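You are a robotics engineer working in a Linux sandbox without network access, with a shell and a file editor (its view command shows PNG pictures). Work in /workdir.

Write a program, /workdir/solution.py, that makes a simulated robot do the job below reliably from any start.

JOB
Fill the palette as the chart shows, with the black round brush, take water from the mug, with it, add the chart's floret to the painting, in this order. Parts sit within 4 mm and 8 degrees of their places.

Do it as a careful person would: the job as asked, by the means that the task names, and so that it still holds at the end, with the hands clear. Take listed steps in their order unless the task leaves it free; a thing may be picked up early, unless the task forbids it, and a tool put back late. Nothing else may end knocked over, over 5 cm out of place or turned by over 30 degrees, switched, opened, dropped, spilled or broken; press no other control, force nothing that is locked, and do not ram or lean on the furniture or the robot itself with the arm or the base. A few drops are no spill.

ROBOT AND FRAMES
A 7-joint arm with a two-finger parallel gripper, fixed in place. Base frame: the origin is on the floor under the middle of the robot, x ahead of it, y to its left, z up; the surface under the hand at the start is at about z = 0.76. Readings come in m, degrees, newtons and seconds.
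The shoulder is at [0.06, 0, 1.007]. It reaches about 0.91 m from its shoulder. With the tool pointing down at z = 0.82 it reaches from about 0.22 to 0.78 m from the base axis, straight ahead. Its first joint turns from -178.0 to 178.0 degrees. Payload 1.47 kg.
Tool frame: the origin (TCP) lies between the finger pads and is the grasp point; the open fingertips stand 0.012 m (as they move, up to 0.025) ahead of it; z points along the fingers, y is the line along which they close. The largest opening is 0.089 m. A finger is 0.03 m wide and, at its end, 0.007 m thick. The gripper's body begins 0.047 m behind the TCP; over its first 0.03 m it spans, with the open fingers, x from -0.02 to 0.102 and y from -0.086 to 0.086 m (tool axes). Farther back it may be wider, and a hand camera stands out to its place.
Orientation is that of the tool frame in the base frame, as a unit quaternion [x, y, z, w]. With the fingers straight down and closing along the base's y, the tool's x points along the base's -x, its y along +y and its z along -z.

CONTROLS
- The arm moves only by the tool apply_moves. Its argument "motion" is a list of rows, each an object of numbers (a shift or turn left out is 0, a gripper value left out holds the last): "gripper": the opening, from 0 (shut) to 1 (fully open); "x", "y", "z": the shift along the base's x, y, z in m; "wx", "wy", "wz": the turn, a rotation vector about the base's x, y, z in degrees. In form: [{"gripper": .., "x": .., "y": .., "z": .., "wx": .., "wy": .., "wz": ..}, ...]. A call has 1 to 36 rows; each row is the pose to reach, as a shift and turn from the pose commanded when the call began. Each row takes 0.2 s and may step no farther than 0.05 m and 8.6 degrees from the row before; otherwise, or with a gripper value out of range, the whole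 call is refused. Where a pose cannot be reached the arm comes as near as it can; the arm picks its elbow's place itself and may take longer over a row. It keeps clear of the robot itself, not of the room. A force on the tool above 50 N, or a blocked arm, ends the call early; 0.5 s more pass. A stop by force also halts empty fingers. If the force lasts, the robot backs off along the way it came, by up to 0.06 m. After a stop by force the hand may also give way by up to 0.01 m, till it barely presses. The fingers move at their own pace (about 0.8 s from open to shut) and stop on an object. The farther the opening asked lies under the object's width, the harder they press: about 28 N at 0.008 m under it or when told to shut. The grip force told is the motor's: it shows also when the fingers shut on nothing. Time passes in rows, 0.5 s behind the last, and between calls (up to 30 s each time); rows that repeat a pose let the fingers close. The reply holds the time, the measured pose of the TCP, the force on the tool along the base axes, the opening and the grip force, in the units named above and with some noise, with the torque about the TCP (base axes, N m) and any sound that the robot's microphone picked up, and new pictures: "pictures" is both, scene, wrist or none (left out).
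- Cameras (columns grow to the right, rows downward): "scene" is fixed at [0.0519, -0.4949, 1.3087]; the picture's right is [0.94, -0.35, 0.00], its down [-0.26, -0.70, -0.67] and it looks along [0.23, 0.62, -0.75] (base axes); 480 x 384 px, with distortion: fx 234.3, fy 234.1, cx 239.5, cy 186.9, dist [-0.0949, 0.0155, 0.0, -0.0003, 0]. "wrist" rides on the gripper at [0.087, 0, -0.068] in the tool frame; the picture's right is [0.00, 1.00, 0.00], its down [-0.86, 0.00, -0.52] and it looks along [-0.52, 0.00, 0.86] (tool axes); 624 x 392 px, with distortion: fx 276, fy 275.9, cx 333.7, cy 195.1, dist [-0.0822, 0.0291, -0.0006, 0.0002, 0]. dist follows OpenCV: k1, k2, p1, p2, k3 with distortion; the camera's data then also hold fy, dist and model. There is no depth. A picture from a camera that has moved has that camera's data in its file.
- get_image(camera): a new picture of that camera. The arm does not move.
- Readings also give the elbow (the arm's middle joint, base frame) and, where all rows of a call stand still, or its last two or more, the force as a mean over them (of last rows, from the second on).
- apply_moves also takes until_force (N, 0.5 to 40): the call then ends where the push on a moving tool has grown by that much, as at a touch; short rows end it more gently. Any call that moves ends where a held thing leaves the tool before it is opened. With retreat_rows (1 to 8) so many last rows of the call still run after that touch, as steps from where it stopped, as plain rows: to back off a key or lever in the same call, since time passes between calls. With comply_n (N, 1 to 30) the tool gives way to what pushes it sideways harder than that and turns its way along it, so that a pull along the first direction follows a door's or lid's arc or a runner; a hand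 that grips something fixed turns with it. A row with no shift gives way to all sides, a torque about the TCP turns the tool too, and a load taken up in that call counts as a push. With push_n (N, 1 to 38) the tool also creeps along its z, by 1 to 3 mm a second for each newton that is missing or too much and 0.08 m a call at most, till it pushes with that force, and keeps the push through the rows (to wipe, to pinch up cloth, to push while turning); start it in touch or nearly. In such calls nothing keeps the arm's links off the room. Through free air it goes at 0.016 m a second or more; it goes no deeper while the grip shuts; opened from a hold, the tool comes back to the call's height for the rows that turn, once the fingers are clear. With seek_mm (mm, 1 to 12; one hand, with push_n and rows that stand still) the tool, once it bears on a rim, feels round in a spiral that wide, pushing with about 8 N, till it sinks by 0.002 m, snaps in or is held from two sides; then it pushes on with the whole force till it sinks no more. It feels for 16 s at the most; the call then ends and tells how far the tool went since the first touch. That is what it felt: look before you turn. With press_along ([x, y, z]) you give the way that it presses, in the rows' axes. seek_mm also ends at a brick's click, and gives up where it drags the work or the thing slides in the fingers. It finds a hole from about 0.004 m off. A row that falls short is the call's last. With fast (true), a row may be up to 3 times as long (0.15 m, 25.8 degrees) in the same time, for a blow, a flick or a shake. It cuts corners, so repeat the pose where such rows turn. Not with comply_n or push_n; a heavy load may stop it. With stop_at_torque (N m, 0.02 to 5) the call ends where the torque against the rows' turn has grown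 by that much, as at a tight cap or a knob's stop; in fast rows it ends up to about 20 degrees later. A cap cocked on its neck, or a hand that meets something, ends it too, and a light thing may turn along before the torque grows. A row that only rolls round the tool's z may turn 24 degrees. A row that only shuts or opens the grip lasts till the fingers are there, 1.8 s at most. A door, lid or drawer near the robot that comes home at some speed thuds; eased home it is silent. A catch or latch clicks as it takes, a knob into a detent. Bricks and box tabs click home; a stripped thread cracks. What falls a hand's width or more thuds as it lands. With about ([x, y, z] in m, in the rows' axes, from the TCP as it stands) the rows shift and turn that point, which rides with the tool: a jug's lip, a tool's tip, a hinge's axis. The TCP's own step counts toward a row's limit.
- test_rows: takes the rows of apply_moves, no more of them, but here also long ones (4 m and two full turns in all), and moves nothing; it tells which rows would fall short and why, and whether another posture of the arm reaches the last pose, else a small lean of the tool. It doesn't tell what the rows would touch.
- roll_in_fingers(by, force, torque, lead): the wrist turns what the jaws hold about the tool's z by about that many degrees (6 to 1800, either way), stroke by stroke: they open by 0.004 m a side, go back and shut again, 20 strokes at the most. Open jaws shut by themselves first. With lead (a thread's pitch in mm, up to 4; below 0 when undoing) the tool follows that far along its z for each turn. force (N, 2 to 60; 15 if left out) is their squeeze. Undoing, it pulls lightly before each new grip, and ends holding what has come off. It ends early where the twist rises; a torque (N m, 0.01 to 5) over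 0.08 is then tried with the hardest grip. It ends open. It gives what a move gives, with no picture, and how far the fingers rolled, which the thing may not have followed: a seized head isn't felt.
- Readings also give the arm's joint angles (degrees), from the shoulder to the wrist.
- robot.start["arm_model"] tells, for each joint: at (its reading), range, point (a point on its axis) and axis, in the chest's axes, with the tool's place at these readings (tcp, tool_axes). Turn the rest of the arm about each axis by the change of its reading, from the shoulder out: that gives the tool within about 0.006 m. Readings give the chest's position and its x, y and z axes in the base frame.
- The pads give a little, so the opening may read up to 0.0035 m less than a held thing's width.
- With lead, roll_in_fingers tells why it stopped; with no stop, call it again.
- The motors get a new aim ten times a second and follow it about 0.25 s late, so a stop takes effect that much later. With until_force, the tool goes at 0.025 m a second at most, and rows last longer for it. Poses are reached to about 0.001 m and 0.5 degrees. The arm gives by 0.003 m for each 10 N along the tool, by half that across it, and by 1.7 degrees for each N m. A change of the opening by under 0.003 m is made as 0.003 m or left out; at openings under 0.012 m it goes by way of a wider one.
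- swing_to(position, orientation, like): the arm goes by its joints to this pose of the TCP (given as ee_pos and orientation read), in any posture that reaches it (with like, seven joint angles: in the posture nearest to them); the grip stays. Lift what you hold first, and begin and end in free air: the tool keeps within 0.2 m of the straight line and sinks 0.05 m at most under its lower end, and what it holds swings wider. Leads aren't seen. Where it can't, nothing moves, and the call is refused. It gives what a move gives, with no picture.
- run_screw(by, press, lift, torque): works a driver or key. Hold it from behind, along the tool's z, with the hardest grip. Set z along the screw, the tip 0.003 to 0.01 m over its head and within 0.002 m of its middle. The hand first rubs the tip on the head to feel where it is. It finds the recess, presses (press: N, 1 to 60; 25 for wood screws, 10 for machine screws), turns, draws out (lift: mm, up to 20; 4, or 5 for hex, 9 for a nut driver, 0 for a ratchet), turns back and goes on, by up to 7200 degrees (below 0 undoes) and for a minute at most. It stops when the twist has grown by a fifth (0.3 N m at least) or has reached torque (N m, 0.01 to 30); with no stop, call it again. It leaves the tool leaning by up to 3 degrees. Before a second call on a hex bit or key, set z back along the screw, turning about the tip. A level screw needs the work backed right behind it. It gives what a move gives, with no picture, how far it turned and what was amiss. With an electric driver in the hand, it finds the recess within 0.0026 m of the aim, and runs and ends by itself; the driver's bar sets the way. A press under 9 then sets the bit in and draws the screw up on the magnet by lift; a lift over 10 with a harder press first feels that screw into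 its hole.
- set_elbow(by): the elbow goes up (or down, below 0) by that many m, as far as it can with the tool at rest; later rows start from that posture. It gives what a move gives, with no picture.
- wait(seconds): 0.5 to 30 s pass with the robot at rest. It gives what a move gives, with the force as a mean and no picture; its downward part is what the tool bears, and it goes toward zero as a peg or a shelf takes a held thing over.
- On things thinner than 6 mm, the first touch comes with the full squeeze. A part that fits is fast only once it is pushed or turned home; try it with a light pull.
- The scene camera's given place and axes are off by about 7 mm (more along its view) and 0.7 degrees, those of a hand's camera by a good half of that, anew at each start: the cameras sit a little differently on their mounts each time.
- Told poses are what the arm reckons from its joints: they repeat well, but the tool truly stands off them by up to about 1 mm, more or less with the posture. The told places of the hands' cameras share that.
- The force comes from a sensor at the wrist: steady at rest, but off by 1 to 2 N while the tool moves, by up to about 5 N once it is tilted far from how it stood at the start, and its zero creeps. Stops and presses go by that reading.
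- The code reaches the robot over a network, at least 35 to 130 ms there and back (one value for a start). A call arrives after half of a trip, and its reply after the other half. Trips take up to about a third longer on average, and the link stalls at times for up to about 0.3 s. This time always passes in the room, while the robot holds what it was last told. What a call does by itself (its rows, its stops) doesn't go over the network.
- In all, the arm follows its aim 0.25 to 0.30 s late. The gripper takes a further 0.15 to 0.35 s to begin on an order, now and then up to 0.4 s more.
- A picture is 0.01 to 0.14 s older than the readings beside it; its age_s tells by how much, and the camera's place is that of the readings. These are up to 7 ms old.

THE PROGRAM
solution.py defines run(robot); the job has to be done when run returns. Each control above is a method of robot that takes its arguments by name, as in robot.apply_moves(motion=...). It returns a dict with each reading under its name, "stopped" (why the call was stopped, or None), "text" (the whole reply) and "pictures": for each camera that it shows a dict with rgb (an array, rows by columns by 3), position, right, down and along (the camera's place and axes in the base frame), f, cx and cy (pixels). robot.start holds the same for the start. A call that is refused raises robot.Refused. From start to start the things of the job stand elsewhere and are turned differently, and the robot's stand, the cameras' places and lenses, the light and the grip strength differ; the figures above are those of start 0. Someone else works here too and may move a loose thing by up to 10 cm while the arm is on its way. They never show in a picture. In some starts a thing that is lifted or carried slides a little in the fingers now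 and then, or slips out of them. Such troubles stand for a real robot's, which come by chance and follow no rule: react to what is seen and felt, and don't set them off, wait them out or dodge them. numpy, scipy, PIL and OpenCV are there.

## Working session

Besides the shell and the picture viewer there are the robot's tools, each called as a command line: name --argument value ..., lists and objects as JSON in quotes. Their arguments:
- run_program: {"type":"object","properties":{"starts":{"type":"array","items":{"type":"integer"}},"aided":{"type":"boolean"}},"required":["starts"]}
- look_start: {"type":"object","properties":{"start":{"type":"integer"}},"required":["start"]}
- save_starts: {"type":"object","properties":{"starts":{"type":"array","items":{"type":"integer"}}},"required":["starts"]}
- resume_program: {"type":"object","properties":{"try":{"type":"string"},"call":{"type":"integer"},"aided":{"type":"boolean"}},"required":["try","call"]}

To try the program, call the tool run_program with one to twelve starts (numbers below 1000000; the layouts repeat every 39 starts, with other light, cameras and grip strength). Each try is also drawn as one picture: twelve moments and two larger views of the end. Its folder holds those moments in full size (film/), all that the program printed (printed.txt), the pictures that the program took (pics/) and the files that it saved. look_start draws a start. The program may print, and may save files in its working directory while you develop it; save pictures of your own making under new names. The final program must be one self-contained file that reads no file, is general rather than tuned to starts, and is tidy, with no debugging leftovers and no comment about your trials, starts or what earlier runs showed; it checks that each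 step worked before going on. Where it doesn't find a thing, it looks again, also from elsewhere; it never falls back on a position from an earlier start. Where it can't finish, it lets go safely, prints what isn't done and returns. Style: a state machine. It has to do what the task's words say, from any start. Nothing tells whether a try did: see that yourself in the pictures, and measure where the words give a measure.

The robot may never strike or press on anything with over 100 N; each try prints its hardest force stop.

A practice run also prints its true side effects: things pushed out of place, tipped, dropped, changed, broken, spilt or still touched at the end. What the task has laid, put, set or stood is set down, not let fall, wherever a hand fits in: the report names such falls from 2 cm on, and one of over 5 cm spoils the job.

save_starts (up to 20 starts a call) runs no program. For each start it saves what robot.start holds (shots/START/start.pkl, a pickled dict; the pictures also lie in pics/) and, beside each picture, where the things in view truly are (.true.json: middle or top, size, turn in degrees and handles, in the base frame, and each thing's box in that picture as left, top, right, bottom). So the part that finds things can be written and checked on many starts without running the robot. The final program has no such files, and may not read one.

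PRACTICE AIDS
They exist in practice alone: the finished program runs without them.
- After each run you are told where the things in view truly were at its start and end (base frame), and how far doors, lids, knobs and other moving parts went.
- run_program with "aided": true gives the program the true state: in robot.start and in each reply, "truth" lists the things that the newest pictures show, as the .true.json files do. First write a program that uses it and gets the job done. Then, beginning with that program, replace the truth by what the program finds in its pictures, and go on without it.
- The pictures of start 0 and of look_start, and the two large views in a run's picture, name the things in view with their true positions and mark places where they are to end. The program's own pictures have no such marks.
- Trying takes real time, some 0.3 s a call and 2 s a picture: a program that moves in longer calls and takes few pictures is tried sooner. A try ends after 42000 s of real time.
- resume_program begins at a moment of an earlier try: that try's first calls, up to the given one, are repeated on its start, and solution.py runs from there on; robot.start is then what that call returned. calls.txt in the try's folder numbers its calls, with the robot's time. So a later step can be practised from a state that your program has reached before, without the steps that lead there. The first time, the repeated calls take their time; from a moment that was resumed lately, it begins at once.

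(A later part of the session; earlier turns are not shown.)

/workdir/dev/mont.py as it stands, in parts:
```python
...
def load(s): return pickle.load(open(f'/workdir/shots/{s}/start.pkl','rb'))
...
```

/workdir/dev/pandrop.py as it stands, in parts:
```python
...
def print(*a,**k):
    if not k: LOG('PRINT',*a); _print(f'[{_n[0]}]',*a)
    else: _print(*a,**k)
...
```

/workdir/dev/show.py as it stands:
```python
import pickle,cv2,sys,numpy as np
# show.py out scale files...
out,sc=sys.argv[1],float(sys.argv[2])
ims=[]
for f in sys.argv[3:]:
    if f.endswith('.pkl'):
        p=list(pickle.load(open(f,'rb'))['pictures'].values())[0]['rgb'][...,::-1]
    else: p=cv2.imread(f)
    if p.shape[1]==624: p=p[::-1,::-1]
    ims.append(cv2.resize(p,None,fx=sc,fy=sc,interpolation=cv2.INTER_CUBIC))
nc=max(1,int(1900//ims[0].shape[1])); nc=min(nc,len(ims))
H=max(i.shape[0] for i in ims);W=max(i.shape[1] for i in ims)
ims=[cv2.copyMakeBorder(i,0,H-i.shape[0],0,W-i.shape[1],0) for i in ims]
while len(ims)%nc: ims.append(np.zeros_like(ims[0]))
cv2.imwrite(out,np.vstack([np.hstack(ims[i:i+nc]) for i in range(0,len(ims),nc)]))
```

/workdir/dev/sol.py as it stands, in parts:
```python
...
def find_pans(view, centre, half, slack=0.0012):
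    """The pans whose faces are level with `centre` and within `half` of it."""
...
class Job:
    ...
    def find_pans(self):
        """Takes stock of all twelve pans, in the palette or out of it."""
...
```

run_program --starts '[108,1,5,12]' --aided true

```text
start 108: the program ran to its end; ended at 145 s after 67 calls; force stops 0; side effects: none; picture: runs/030_start108/film.png
truly, at the start (base frame, m): lemon yellow paint pan middle [0.512, 0.164, 0.764], turned -80.0 degrees; yellow ochre paint pan middle [0.523, -0.219, 0.764], turned -85.0 degrees; orange paint pan middle [0.473, -0.23, 0.764], turned -86.0 degrees; scarlet paint pan middle [0.602, 0.208, 0.764], turned -86.0 degrees; rose paint pan middle [0.524, -0.151, 0.764], turned -97.0 degrees; violet paint pan middle [0.594, 0.154, 0.764], turned -94.0 degrees; ultramarine paint pan middle [0.57, -0.223, 0.764], turned -87.0 degrees; turquoise paint pan middle [0.437, 0.207, 0.764], turned -95.0 degrees; sap green paint pan middle [0.578, -0.167, 0.764], turned -100.0 degrees; burnt sienna paint pan middle [0.451, 0.161, 0.764], turned -76.0 degrees; blue grey paint pan middle [0.526, 0.2, 0.764], turned -89.0 degrees; lamp black paint pan middle [0.477, -0.18, 0.764], turned -97.0 degrees; black round brush middle [0.705, -0.056, 0.774], turned -57.0 degrees; marbled mug middle [0.722, -0.247, 0.812], turned -91.0 degrees; begun flower painting middle [0.749, -0.003, 0.769], its own corners [[0.678, 0.075, 0.769], [0.651, -0.041, 0.769], [0.821, -0.081, 0.769], [0.848, 0.035, 0.769]], 100% lying open; folding palette middle [0.524, 0.003, 0.766], turned -101.0 degrees
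truly, at the end (base frame, m): lemon yellow paint pan middle [0.547, 0.099, 0.775], turned 108.0 degrees; yellow ochre paint pan middle [0.523, -0.219, 0.764], turned -85.0 degrees; orange paint pan middle [0.473, -0.23, 0.764], turned -86.0 degrees; scarlet paint pan middle [0.602, 0.208, 0.764], turned -86.0 degrees; rose paint pan middle [0.524, -0.151, 0.764], turned -97.0 degrees; violet paint pan middle [0.594, 0.154, 0.764], turned -94.0 degrees; ultramarine paint pan middle [0.57, -0.223, 0.764], turned -87.0 degrees; turquoise paint pan middle [0.437, 0.207, 0.764], turned -95.0 degrees; sap green paint pan middle [0.578, -0.167, 0.764], turned -100.0 degrees; burnt sienna paint pan middle [0.451, 0.161, 0.764], turned -76.0 degrees; blue grey paint pan middle [0.526, 0.2, 0.764], turned -89.0 degrees; lamp black paint pan middle [0.477, -0.18, 0.764], turned -97.0 degrees; black round brush middle [0.705, -0.056, 0.774], turned -57.0 degrees; marbled mug middle [0.722, -0.247, 0.812], turned -91.0 degrees; begun flower painting middle [0.749, -0.003, 0.769], its own corners [[0.678, 0.075, 0.769], [0.651, -0.041, 0.769], [0.821, -0.081, 0.769], [0.848, 0.035, 0.769]], 100% lying open; folding palette middle [0.525, 0.004, 0.766], turned -101.0 degrees
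truly, parts that move: palette lid turns from 0 (shut) to 180 (open) degrees: 180 at the start, 180 to 180 on the way, 180 at the end
[17] FIND_PANS: some pans are not to be seen
[22] FIND_PANS: a move fell short
[23] FIND_PANS: a move fell short
[24] FIND_PANS: a move fell short
[24] Not done: filling the palette, taking water from the mug, painting the floret.

start 1: the program ran to its end; ended at 1595 s after 708 calls; force stops 0; side effects: none; picture: runs/030_start1/film.png
truly, at the start (base frame, m): lemon yellow paint pan middle [0.579, 0.175, 0.764], turned -90.0 degrees; yellow ochre paint pan middle [0.558, -0.224, 0.764], turned -112.0 degrees; orange paint pan middle [0.5, -0.247, 0.764], turned -119.0 degrees; scarlet paint pan middle [0.641, 0.211, 0.764], turned -95.0 degrees; rose paint pan middle [0.552, -0.165, 0.764], turned -89.0 degrees; violet paint pan middle [0.631, 0.171, 0.764], turned -89.0 degrees; ultramarine paint pan middle [0.619, -0.24, 0.764], turned -105.0 degrees; turquoise paint pan middle [0.478, 0.232, 0.764], turned -74.0 degrees; sap green paint pan middle [0.607, -0.16, 0.764], turned -92.0 degrees; burnt sienna paint pan middle [0.483, 0.181, 0.764], turned -95.0 degrees; blue grey paint pan middle [0.558, 0.218, 0.764], turned -99.0 degrees; lamp black paint pan middle [0.483, -0.163, 0.764], turned -84.0 degrees; black round brush middle [0.755, -0.056, 0.774], turned -57.0 degrees; marbled mug middle [0.765, -0.218, 0.812], turned -98.0 degrees; begun flower painting middle [0.799, -0.003, 0.769], its own corners [[0.728, 0.075, 0.769], [0.701, -0.041, 0.769], [0.871, -0.081, 0.769], [0.898, 0.035, 0.769]], 100% lying open; eraser middle [0.58, 0.27, 0.766], turned -20.0 degrees
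truly, at the end (base frame, m): lemon yellow paint pan middle [0.609, 0.097, 0.766], turned -96.0 degrees; yellow ochre paint pan middle [0.605, 0.059, 0.766], turned -94.0 degrees; orange paint pan middle [0.602, 0.02, 0.766], turned -96.0 degrees; scarlet paint pan middle [0.598, -0.019, 0.766], turned -96.0 degrees; rose paint pan middle [0.593, -0.057, 0.766], turned -96.0 degrees; violet paint pan middle [0.59, -0.095, 0.766], turned -96.0 degrees; ultramarine paint pan middle [0.571, 0.1, 0.766], turned -96.0 degrees; turquoise paint pan middle [0.567, 0.062, 0.766], turned -95.0 degrees; sap green paint pan middle [0.563, 0.024, 0.766], turned -98.0 degrees; burnt sienna paint pan middle [0.559, -0.014, 0.766], turned -96.0 degrees; blue grey paint pan middle [0.563, 0.038, 0.775], turned -60.0 degrees; lamp black paint pan middle [0.483, -0.163, 0.764], turned -84.0 degrees; black round brush middle [0.756, -0.057, 0.774], turned -59.0 degrees; marbled mug middle [0.765, -0.218, 0.812], turned -98.0 degrees; begun flower painting middle [0.8, -0.003, 0.769], its own corners [[0.728, 0.075, 0.769], [0.701, -0.041, 0.769], [0.871, -0.081, 0.769], [0.899, 0.035, 0.769]], 100% lying open; folding palette middle [0.579, 0.003, 0.766], turned -96.0 degrees
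truly, parts that move: palette lid turns from 0 (shut) to 180 (open) degrees: 180 at the start, 180 to 180 on the way, 180 at the end
[58] RESCUE_PAN: a move was stopped (stopped in row 3: the held thing left the tool; the commanded pose is now the measured one)
[92] FIND_PANS: some pans are not to be seen
[130] RESCUE_PAN: the pan is not to be gripped
[131] FIND_PANS: a move fell short
[137] RESCUE_PAN: the pan is not to be gripped
[187] FIND_PANS: some pans are not to be seen
[192] FIND_PANS: a move fell short
[197] FIND_PANS: a move fell short
[202] FIND_PANS: a move fell short
[202] Not done: filling the palette, taking water from the mug, painting the floret.

start 5: the program ran to its end; ended at 220 s after 96 calls; force stops 0; side effects: none; picture: runs/030_start5/film.png
truly, at the start (base frame, m): lemon yellow paint pan middle [0.505, 0.212, 0.764], turned -64.0 degrees; yellow ochre paint pan middle [0.523, -0.177, 0.764], turned -96.0 degrees; orange paint pan middle [0.438, -0.185, 0.764], turned -95.0 degrees; scarlet paint pan middle [0.563, 0.251, 0.764], turned -89.0 degrees; rose paint pan middle [0.513, -0.104, 0.764], turned -82.0 degrees; violet paint pan middle [0.571, 0.212, 0.764], turned -93.0 degrees; ultramarine paint pan middle [0.576, -0.164, 0.764], turned -92.0 degrees; turquoise paint pan middle [0.433, 0.285, 0.764], turned -88.0 degrees; sap green paint pan middle [0.566, -0.115, 0.764], turned -95.0 degrees; burnt sienna paint pan middle [0.455, 0.223, 0.764], turned -93.0 degrees; blue grey paint pan middle [0.491, 0.271, 0.764], turned -92.0 degrees; lamp black paint pan middle [0.426, -0.129, 0.764], turned -91.0 degrees; black round brush middle [0.705, -0.006, 0.774], turned -57.0 degrees; marbled mug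 middle [0.711, -0.168, 0.812], turned -93.0 degrees; begun flower painting middle [0.75, 0.047, 0.769], its own corners [[0.678, 0.125, 0.769], [0.651, 0.009, 0.769], [0.821, -0.031, 0.769], [0.848, 0.085, 0.769]], 100% lying open; blotting cloth middle [0.538, -0.337, 0.763], its own corners [[0.446, -0.258, 0.763], [0.458, -0.425, 0.763], [0.625, -0.414, 0.766], [0.613, -0.248, 0.763]], 100% lying open
truly, at the end (base frame, m): lemon yellow paint pan middle [0.558, 0.145, 0.773], turned 169.0 degrees; yellow ochre paint pan middle [0.523, -0.177, 0.764], turned -96.0 degrees; orange paint pan middle [0.438, -0.185, 0.764], turned -95.0 degrees; scarlet paint pan middle [0.563, 0.251, 0.764], turned -89.0 degrees; rose paint pan middle [0.513, -0.104, 0.764], turned -82.0 degrees; violet paint pan middle [0.571, 0.212, 0.764], turned -93.0 degrees; ultramarine paint pan middle [0.576, -0.164, 0.764], turned -92.0 degrees; turquoise paint pan middle [0.433, 0.285, 0.764], turned -88.0 degrees; sap green paint pan middle [0.566, -0.115, 0.764], turned -95.0 degrees; burnt sienna paint pan middle [0.455, 0.223, 0.764], turned -93.0 degrees; blue grey paint pan middle [0.491, 0.271, 0.764], turned -92.0 degrees; lamp black paint pan middle [0.426, -0.129, 0.764], turned -91.0 degrees; black round brush middle [0.705, -0.006, 0.774], turned -57.0 degrees; marbled mug middle [0.711, -0.168, 0.812], turned -93.0 degrees; begun flower painting middle [0.75, 0.047, 0.769], its own corners [[0.678, 0.125, 0.769], [0.651, 0.009, 0.769], [0.821, -0.031, 0.769], [0.848, 0.085, 0.769]], 100% lying open; folding palette middle [0.524, 0.053, 0.766], turned -101.0 degrees
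truly, parts that move: palette lid turns from 0 (shut) to 180 (open) degrees: 180 at the start, 180 to 180 on the way, 180 at the end
[17] FIND_PANS: some pans are not to be seen
solution.py:471: RuntimeWarning: Mean of empty slice.
  return logs - 0.6 * logs.mean(axis=-1, keepdims=True)
  ret = um.true_divide(
[21] RESCUE_PAN: the pan is not where it was
[28] FIND_PANS: some pans are not to be seen
[35] FIND_PANS: some pans are not to be seen
[39] RESCUE_PAN: the pan is not where it was
[43] RESCUE_PAN: the pan is not where it was
[47] RESCUE_PAN: the pan is not where it was
[47] Not done: filling the palette, taking water from the mug, painting the floret.

start 12: the program ran to its end; ended at 743 s after 338 calls; force stops 0; side effects: none; picture: runs/030_start12/film.png
truly, at the start (base frame, m): lemon yellow paint pan middle [0.55, 0.226, 0.764], turned -81.0 degrees; yellow ochre paint pan middle [0.564, -0.167, 0.764], turned -88.0 degrees; orange paint pan middle [0.477, -0.18, 0.764], turned -63.0 degrees; scarlet paint pan middle [0.62, 0.271, 0.764], turned -94.0 degrees; rose paint pan middle [0.57, -0.123, 0.764], turned -89.0 degrees; violet paint pan middle [0.615, 0.233, 0.764], turned -102.0 degrees; ultramarine paint pan middle [0.641, -0.158, 0.764], turned -84.0 degrees; turquoise paint pan middle [0.491, 0.276, 0.764], turned -83.0 degrees; sap green paint pan middle [0.644, -0.115, 0.764], turned -95.0 degrees; burnt sienna paint pan middle [0.495, 0.208, 0.764], turned -92.0 degrees; blue grey paint pan middle [0.559, 0.265, 0.764], turned -92.0 degrees; lamp black paint pan middle [0.479, -0.125, 0.764], turned -112.0 degrees; black round brush middle [0.755, -0.006, 0.774], turned -57.0 degrees; marbled mug middle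 [0.791, -0.185, 0.812], turned -94.0 degrees; begun flower painting middle [0.799, 0.047, 0.769], its own corners [[0.728, 0.125, 0.769], [0.701, 0.01, 0.769], [0.871, -0.031, 0.769], [0.898, 0.085, 0.769]], 100% lying open; blotting cloth middle [0.588, -0.337, 0.763], its own corners [[0.496, -0.258, 0.763], [0.509, -0.425, 0.763], [0.675, -0.414, 0.766], [0.663, -0.247, 0.763]], 100% lying open
truly, at the end (base frame, m): lemon yellow paint pan middle [0.62, 0.164, 0.766], turned -101.0 degrees; yellow ochre paint pan middle [0.612, 0.126, 0.766], turned -102.0 degrees; orange paint pan middle [0.604, 0.088, 0.766], turned -102.0 degrees; scarlet paint pan middle [0.597, 0.051, 0.766], turned -102.0 degrees; rose paint pan middle [0.588, 0.012, 0.766], turned -102.0 degrees; violet paint pan middle [0.603, 0.123, 0.775], turned -95.0 degrees; ultramarine paint pan middle [0.641, -0.158, 0.764], turned -84.0 degrees; turquoise paint pan middle [0.491, 0.276, 0.764], turned -83.0 degrees; sap green paint pan middle [0.644, -0.115, 0.764], turned -95.0 degrees; burnt sienna paint pan middle [0.495, 0.208, 0.764], turned -92.0 degrees; blue grey paint pan middle [0.559, 0.265, 0.764], turned -92.0 degrees; lamp black paint pan middle [0.479, -0.125, 0.764], turned -112.0 degrees; black round brush middle [0.755, -0.006, 0.774], turned -61.0 degrees; marbled mug middle [0.791, -0.185, 0.812], turned -94.0 degrees; begun flower painting middle [0.799, 0.047, 0.769], its own corners [[0.728, 0.125, 0.769], [0.701, 0.01, 0.769], [0.871, -0.031, 0.769], [0.898, 0.085, 0.769]], 100% lying open; dark red round brush middle [0.756, -0.135, 0.783], turned -52.0 degrees
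truly, parts that move: palette lid turns from 0 (shut) to 180 (open) degrees: 180 at the start, 180 to 180 on the way, 180 at the end
[83] FIND_PANS: some pans are not to be seen
[90] FIND_PANS: some pans are not to be seen
[97] FIND_PANS: some pans are not to be seen
[104] FIND_PANS: some pans are not to be seen
[104] Not done: filling the palette, taking water from the mug, painting the floret.
```

```bash
cd /workdir; grep -v share runs/030_start108/log.txt | tail -22 | cut -c1-200; grep -E "grip|lift|TESTDROP|rescue|PRINT|f0" runs/030_start1/log.txt | cut -c1-150 | grep -v f0 | head -70; python3 - <<'E'
import pickle,glob
for g in sorted(glob.glob('runs/030_start108/0[12]*find_pans.pkl')):
    o=pickle.load(open(g,'rb')); print(g[-17:-14],o['ee_pos'],o['joint angles'])
E
python3 dev/show.py v/a.png 1.5 runs/030_start108/011_find_pans.pkl runs/030_start5/021_rescue_pan.pkl runs/030_start1/181_find_pans.pkl runs/030_start12/077_find_pans.pkl
```

```text
[10,35] touch 0 -2.508469607750974
[10,40] TESTDROP 0 2 [1, 2, 3]
[10,42] elbow [11.7, -1.4, 0.9, 131.0, -14.3, 32.6, 34.5]
[11,44] pans 1 11 11 [1, 2, 3, 4, 5, 6, 7, 8, 9, 10, 11]
[12,45] pans 2 11 11 [1, 2, 3, 4, 5, 6, 7, 8, 9, 10, 11]
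[13,46] pans 3 11 11 [1, 2, 3, 4, 5, 6, 7, 8, 9, 10, 11]
[14,47] pans 4 11 11 [1, 2, 3, 4, 5, 6, 7, 8, 9, 10, 11]
[15,48] pans 5 11 11 [1, 2, 3, 4, 5, 6, 7, 8, 9, 10, 11]
[16,49] pans 6 11 11 [1, 2, 3, 4, 5, 6, 7, 8, 9, 10, 11]
[17,50] pans 7 11 11 [1, 2, 3, 4, 5, 6, 7, 8, 9, 10, 11]
[17,50] PRINT FIND_PANS: some pans are not to be seen
[17,52] elbow [-25.6, -10.7, -1.4, 142.5, 35.6, 23.7, -56.7]
[18,54] pans 1 11 11 [1, 2, 3, 4, 5, 6, 7, 8, 9, 10, 11]
[19,55] pans 2 11 11 [1, 2, 3, 4, 5, 6, 7, 8, 9, 10, 11]
[19,57] elbow [23.8, -21.2, 4.3, 152.0, -30.8, 24.3, 53.7]
[20,59] pans 3 11 11 [1, 2, 3, 4, 5, 6, 7, 8, 9, 10, 11]
[20,61] elbow [-39.9, -34.3, 12.0, 160.2, 42.3, 32.3, -60.4]
[21,63] pans 4 11 11 [1, 2, 3, 4, 5, 6, 7, 8, 9, 10, 11]
[22,64] PRINT FIND_PANS: a move fell short
[23,65] PRINT FIND_PANS: a move fell short
[24,66] PRINT FIND_PANS: a move fell short
[24,67] PRINT Not done: filling the palette, taking water from the mug, painting the floret.
[10,34] TESTDROP 0 2 [2, 3]
[14,44] rescue 0 Pan(centre=array([0.6 , 0.13, 0.77]), yaw=-8.473296808935416, colour=array([0.77, 0.65, 0.23], dtype=float32))
[14,48]   grip 0 0.008 5.094831496932856 0.0213
[16,50]   lift [0.0, 0.2, -1.4] [580.58   1.32 765.05] [574.71 -37.03 771.02]
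[16,56]   grip 90 0.01 13.391087403663633 0.0133
[16,61]   grip -90 0.01 7.4967023263150026 0.0296
[18,63]   lift [-0.1, 0.4, -0.3] [581.02   1.9  766.09] [581.1    1.72 765.84]
[26,101] TESTDROP 1 8 [3, 4, 5, 6, 7, 8, 9, 10]
[30,111] rescue 1 Pan(centre=array([ 0.6 , -0.01,  0.77]), yaw=-12.373409764905768, colour=array([0.64, 0.41, 0.22], dtype=float32))
[30,115]   grip 0 0.008 6.550469572072121 0.0186
[32,117]   lift [-0.3, -0.3, -0.6] [582.05   1.22 765.7 ] [581.96   1.41 765.66]
[39,148] TESTDROP 2 9 [5, 6, 7, 8, 9, 10]
[43,158] rescue 2 Pan(centre=array([ 0.6 , -0.01,  0.77]), yaw=-35.539593694483486, colour=array([0.86, 0.36, 0.23], dtype=float32))
[43,162]   grip 0 0.008 6.54280120297463 0.0194
[45,164]   lift [-0.3, 0.2, -0.7] [582.19   0.89 766.05] [582.3    1.19 765.85]
[52,195] TESTDROP 3 4 [3, 4, 5, 6, 7, 8]
[56,199] rescue 3 Pan(centre=array([0.61, 0.07, 0.77]), yaw=-5.9687226062232925, colour=array([0.66, 0.21, 0.21], dtype=float32))
[56,203]   grip 0 0.008 12.306928164920802 0.0106
[58,205] PRINT RESCUE_PAN: a move was stopped (stopped in row 3: the held thing left the tool; the commanded pose is now the measured one)
[63,210] rescue 3 Pan(centre=array([0.61, 0.07, 0.77]), yaw=-7.026191569120943, colour=array([0.66, 0.22, 0.22], dtype=float32))
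[63,214]   grip 90 0.01 12.923627656716793 0.0125
[63,219]   grip -90 0.01 13.23816631209835 0.03
[65,221]   lift [-0.2, 0.2, -0.2] [581.01  -5.45 766.18] [581.4   -5.31 765.96]
[72,252] TESTDROP 4 2 [1, 2, 3, 4]
[76,256] rescue 4 Pan(centre=array([ 0.58, -0.11,  0.77]), yaw=-7.8298385252133835, colour=array([0.65, 0.2 , 0.27], dtype=float32))
[76,260]   grip 0 0.008 13.013752738871904 0.0186
[78,262]   lift [-0.4, 0.3, -0.8] [583.7   -2.79 766.44] [583.41  -2.78 766.44]
[85,296] TESTDROP 5 7 [2, 3, 4, 5, 6, 7, 8, 9, 10]
[92,306] PRINT FIND_PANS: some pans are not to be seen
[96,316] rescue 5 Pan(centre=array([ 0.6 , -0.01,  0.77]), yaw=-6.681462932146439, colour=array([0.17, 0.13, 0.37], dtype=float32))
[96,320]   grip 0 0.008 11.685126287882271 0.0133
[96,325]   grip 90 0.01 13.355850715304825 0.03
[98,327]   lift [-0.1, -0.4, 0.2] [582.63   0.28 765.57] [582.63   0.26 765.37]
[105,361] TESTDROP 6 10 [4, 5, 6, 7, 8, 9, 10, 11, 12]
[109,368] rescue 6 Pan(centre=array([0.58, 0.04, 0.77]), yaw=-0.47671009591702146, colour=array([0.2 , 0.2 , 0.52], dtype=float32))
[109,372]   grip 0 0.008 6.223253892022779 0.0205
[111,374]   lift [-0.6, 0.4, -0.6] [583.27  -1.37 765.6 ] [583.32  -1.07 765.61]
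[118,408] TESTDROP 7 4 [4, 5, 6, 7]
[122,412] rescue 7 Pan(centre=array([0.53, 0.12, 0.77]), yaw=3.3973158588120747, colour=array([0.17, 0.28, 0.37], dtype=float32))
[122,416]   grip 0 0.008 3.4519043160475333 0.0194
[124,418]   lift [-0.6, 0.1, -0.7] [577.51 -40.19 765.04] [582.21  -2.29 764.95]
[124,424]   grip 90 0.01 13.452824210433763 0.0133
[124,429]   grip -90 0.01 1.519268709316907 0.0194
[126,431]   lift [0.0, -0.1, -0.7] [577.73 -40.25 764.94] [582.5   -2.11 764.84]
[126,437]   grip 0 -0.004 0.47567939685572763 0.0194
[128,439]   lift [0.3, 0.3, -0.3] [576.31 -39.73 765.77] [582.28  -2.34 764.97]
[128,445]   grip 0 0.018 1.669429919827609 0.0194
[130,447]   lift [0.2, 0.3, -0.3] [576.85 -40.3  764.95] [582.26  -2.13 764.81]
[130,449] PRINT RESCUE_PAN: the pan is not to be gripped
[131,453] PRINT FIND_PANS: a move fell short
[135,466] rescue 7 Pan(centre=array([0.53, 0.12, 0.77]), yaw=7.397072195070996, colour=array([0.18, 0.29, 0.37], dtype=float32))
[135,470]   grip 0 0.008 3.164958395262491 0.0194
[137,472]   lift [-0.6, 0.0, -0.5] [577.41 -39.38 764.99] [582.6   -1.45 764.85]
[137,478]   grip 90 0.01 13.49218466296815 0.0133
[137,483]   grip -90 0.01 9.230625171787695 0.0133
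[137,488]   grip 0 -0.004 8.31670667479307 0.0133
[137,493]   grip 0 0.018 5.115869016937896 0.0133
[137,494] PRINT RESCUE_PAN: the pan is not to be gripped
[141,504] rescue 7 Pan(centre=array([0.54, 0.13, 0.77]), yaw=-4.206383577460142, colour=array([0.17, 0.28, 0.37], dtype=float32))
[141,508]   grip 0 0.008 4.352035032714924 0.0194
[143,510]   lift [-0.3, 0.1, -0.8] [577.02 -39.55 764.93] [582.37  -1.93 764.7 ]
[143,516]   grip 90 0.01 11.803249372789711 0.0133
[143,521]   grip -90 0.01 9.940583677482358 0.0133
[143,526]   grip 0 -0.004 12.490005920756616 0.0133
[143,531]   grip 0 0.018 4.562184430482236 0.0198
[145,533]   lift [-0.3, -0.2, -0.9] [573.59 -38.29 765.25] [573.67 -38.44 765.17]
[154,573] TESTDROP 8 5 [1, 2, 3, 4, 5, 6, 7]
[158,577] rescue 8 Pan(centre=array([ 0.56, -0.01,  0.77]), yaw=21.709653172552695, colour=array([0.14, 0.22, 0.12], dtype=float32))
[158,581]   grip 0 0.008 6.1834970130720315 0.0201
[160,583]   lift [-0.4, 0.0, -0.5] [578.5    2.31 765.81] [578.45   2.44 765.91]
011 [0.4256, 0.0158, 0.9457] [8.9, -39.3, -8.2, 166.7, -15.8, 22.0, 13.9]
012 [0.4475, 0.1845, 0.9462] [7.4, -22.8, 21.7, 152.7, -17.5, 22.3, 44.1]
013 [0.4033, -0.1533, 0.946] [4.3, -41.1, -37.9, 162.1, -18.8, 25.8, -17.1]
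014 [0.2949, -0.0806, 0.9465] [-10.9, -87.2, -25.1, 180.4, -18.6, 56.4, -13.0]
015 [0.3397, 0.1543, 0.946] [36.5, -49.5, 1.1, 169.1, -28.8, 38.4, 56.5]
016 [0.5808, 0.2404, 0.946] [27.9, 6.2, -1.1, 123.5, -32.5, 25.5, 53.2]
017 [0.4956, -0.2017, 0.9459] [28.8, -19.9, -57.4, 144.1, -3.4, 19.5, -28.2]
018 [0.4246, 0.0157, 0.946] [-18.4, -42.1, 26.6, 165.3, 33.6, 25.7, -20.2]
019 [0.4474, 0.1847, 0.9459] [-19.5, -32.5, 52.1, 152.6, 22.3, 22.7, 15.4]
020 [0.4024, -0.1532, 0.9456] [12.5, -46.1, -47.5, 161.2, -34.3, 29.0, -5.9]
021 [0.2948, -0.0817, 0.9455] [-68.9, -91.7, 28.8, 176.2, 57.5, 82.6, -67.6]
022 [0.2983, -0.0595, 0.9452] [-66.3, -98.7, 31.5, 176.9, 59.5, 87.2, -62.4]
023 [0.3003, -0.0585, 0.9467] [-66.2, -98.3, 31.8, 176.6, 59.9, 87.0, -62.2]
024 [0.3002, -0.0586, 0.9466] [-66.2, -98.3, 31.8, 176.6, 59.9, 87.0, -62.2]
```

View /workdir/v/a.png

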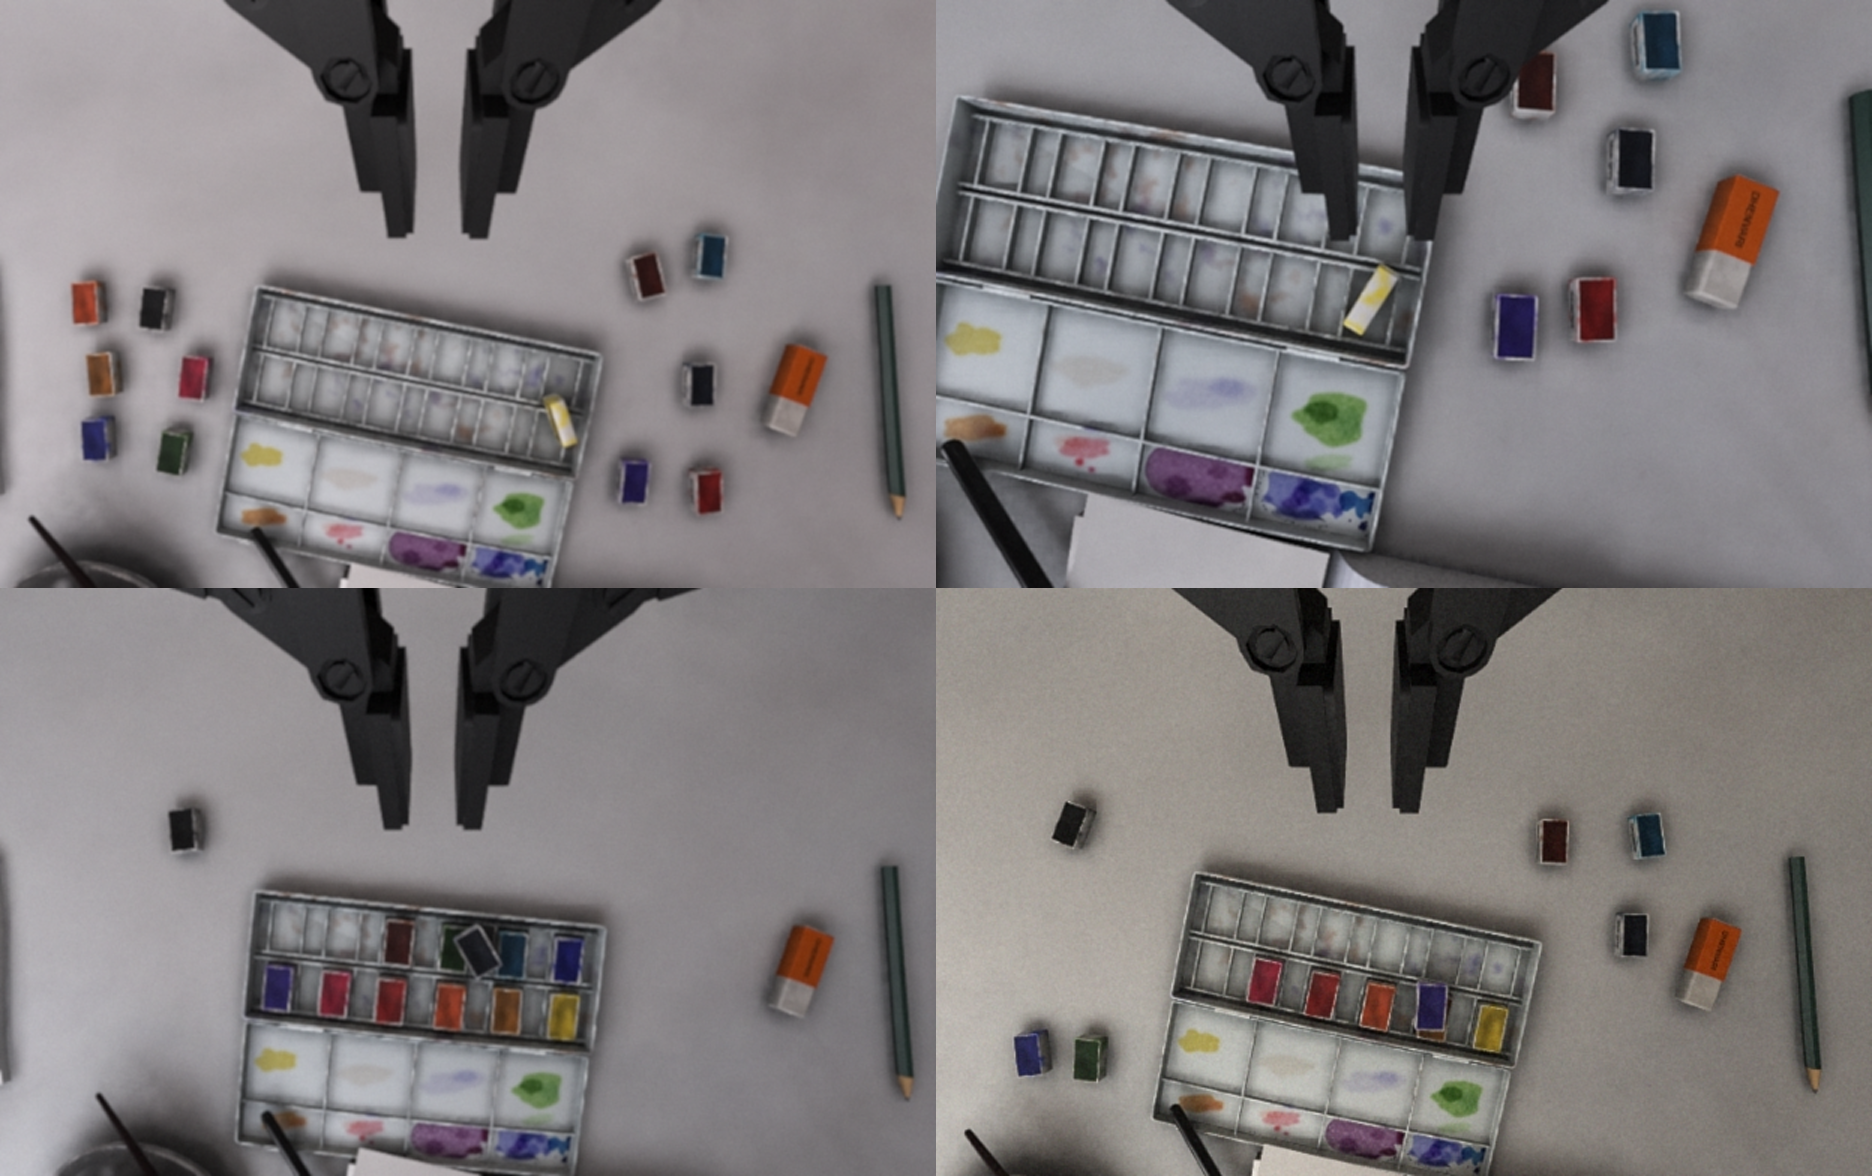

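```bash
cd /workdir; grep -n "def pair_colours" -A28 src/40_chart.py; python3 - <<'E'
import pickle,glob,collections,numpy as np
from scipy.spatial.transform import Rotation as R
d=collections.defaultdict(list)
for g in glob.glob('runs/02[68]_start*/*.pkl'):
    o=pickle.load(open(g,'rb')); w=np.array(o['ee_pos'])-.243*R.from_quat(o['orientation']).as_matrix()[:,2]
    d[g.split('/')[-1][4:-4]].append((np.linalg.norm(w-[.06,0,1.007]).round(3),o['joint angles'][3]))
for k,v in d.items(): print(k,min(v))
print([(j['range']) for j in pickle.load(open('shots/0/start.pkl','rb'))['arm_model']['joints']])
E
```

```text
51:def pair_colours(wanted, seen):
52-    """For each wanted colour that is among the seen ones, the index of its match."""
53-    gaps = colour_gaps(wanted, seen)
54-    pairs = zip(*linear_sum_assignment(np.minimum(gaps, SAME_COLOUR) ** 2))
55-    return {int(one): int(match) for one, match in pairs if gaps[one, match] < SAME_COLOUR}
56-
57-
58-def violet_swatch(tints):
59-    """Violet holds more red than green, and more blue than red."""
60-    red, green, blue = np.log(tints).T
61-    return int(np.minimum(red - green, blue - red).argmax())
62-
63-
paint_stroke (np.float64(0.559), 106.6)
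plan_floret (np.float64(0.478), 126.5)
seat_pan (np.float64(0.343), 154.5)
measure_camera (np.float64(0.264), 167.9)
load_brush (np.float64(0.513), 117.0)
find_pans (np.float64(0.265), 165.4)
grip_brush (np.float64(0.395), 124.0)
gauge_tuft (np.float64(0.506), 119.4)
read_chart (np.float64(0.376), 132.5)
put_brush_back (np.float64(0.428), 137.5)
grip_pan (np.float64(0.282), 164.3)
find_palette (np.float64(0.347), 154.2)
wet_brush (np.float64(0.512), 117.2)
feel_paper (np.float64(0.478), 126.6)
rescue_pan (np.float64(0.247), 173.1)Traceback (most recent call last):
  File "<stdin>", line 8, in <module>
KeyError: 'joints'
```

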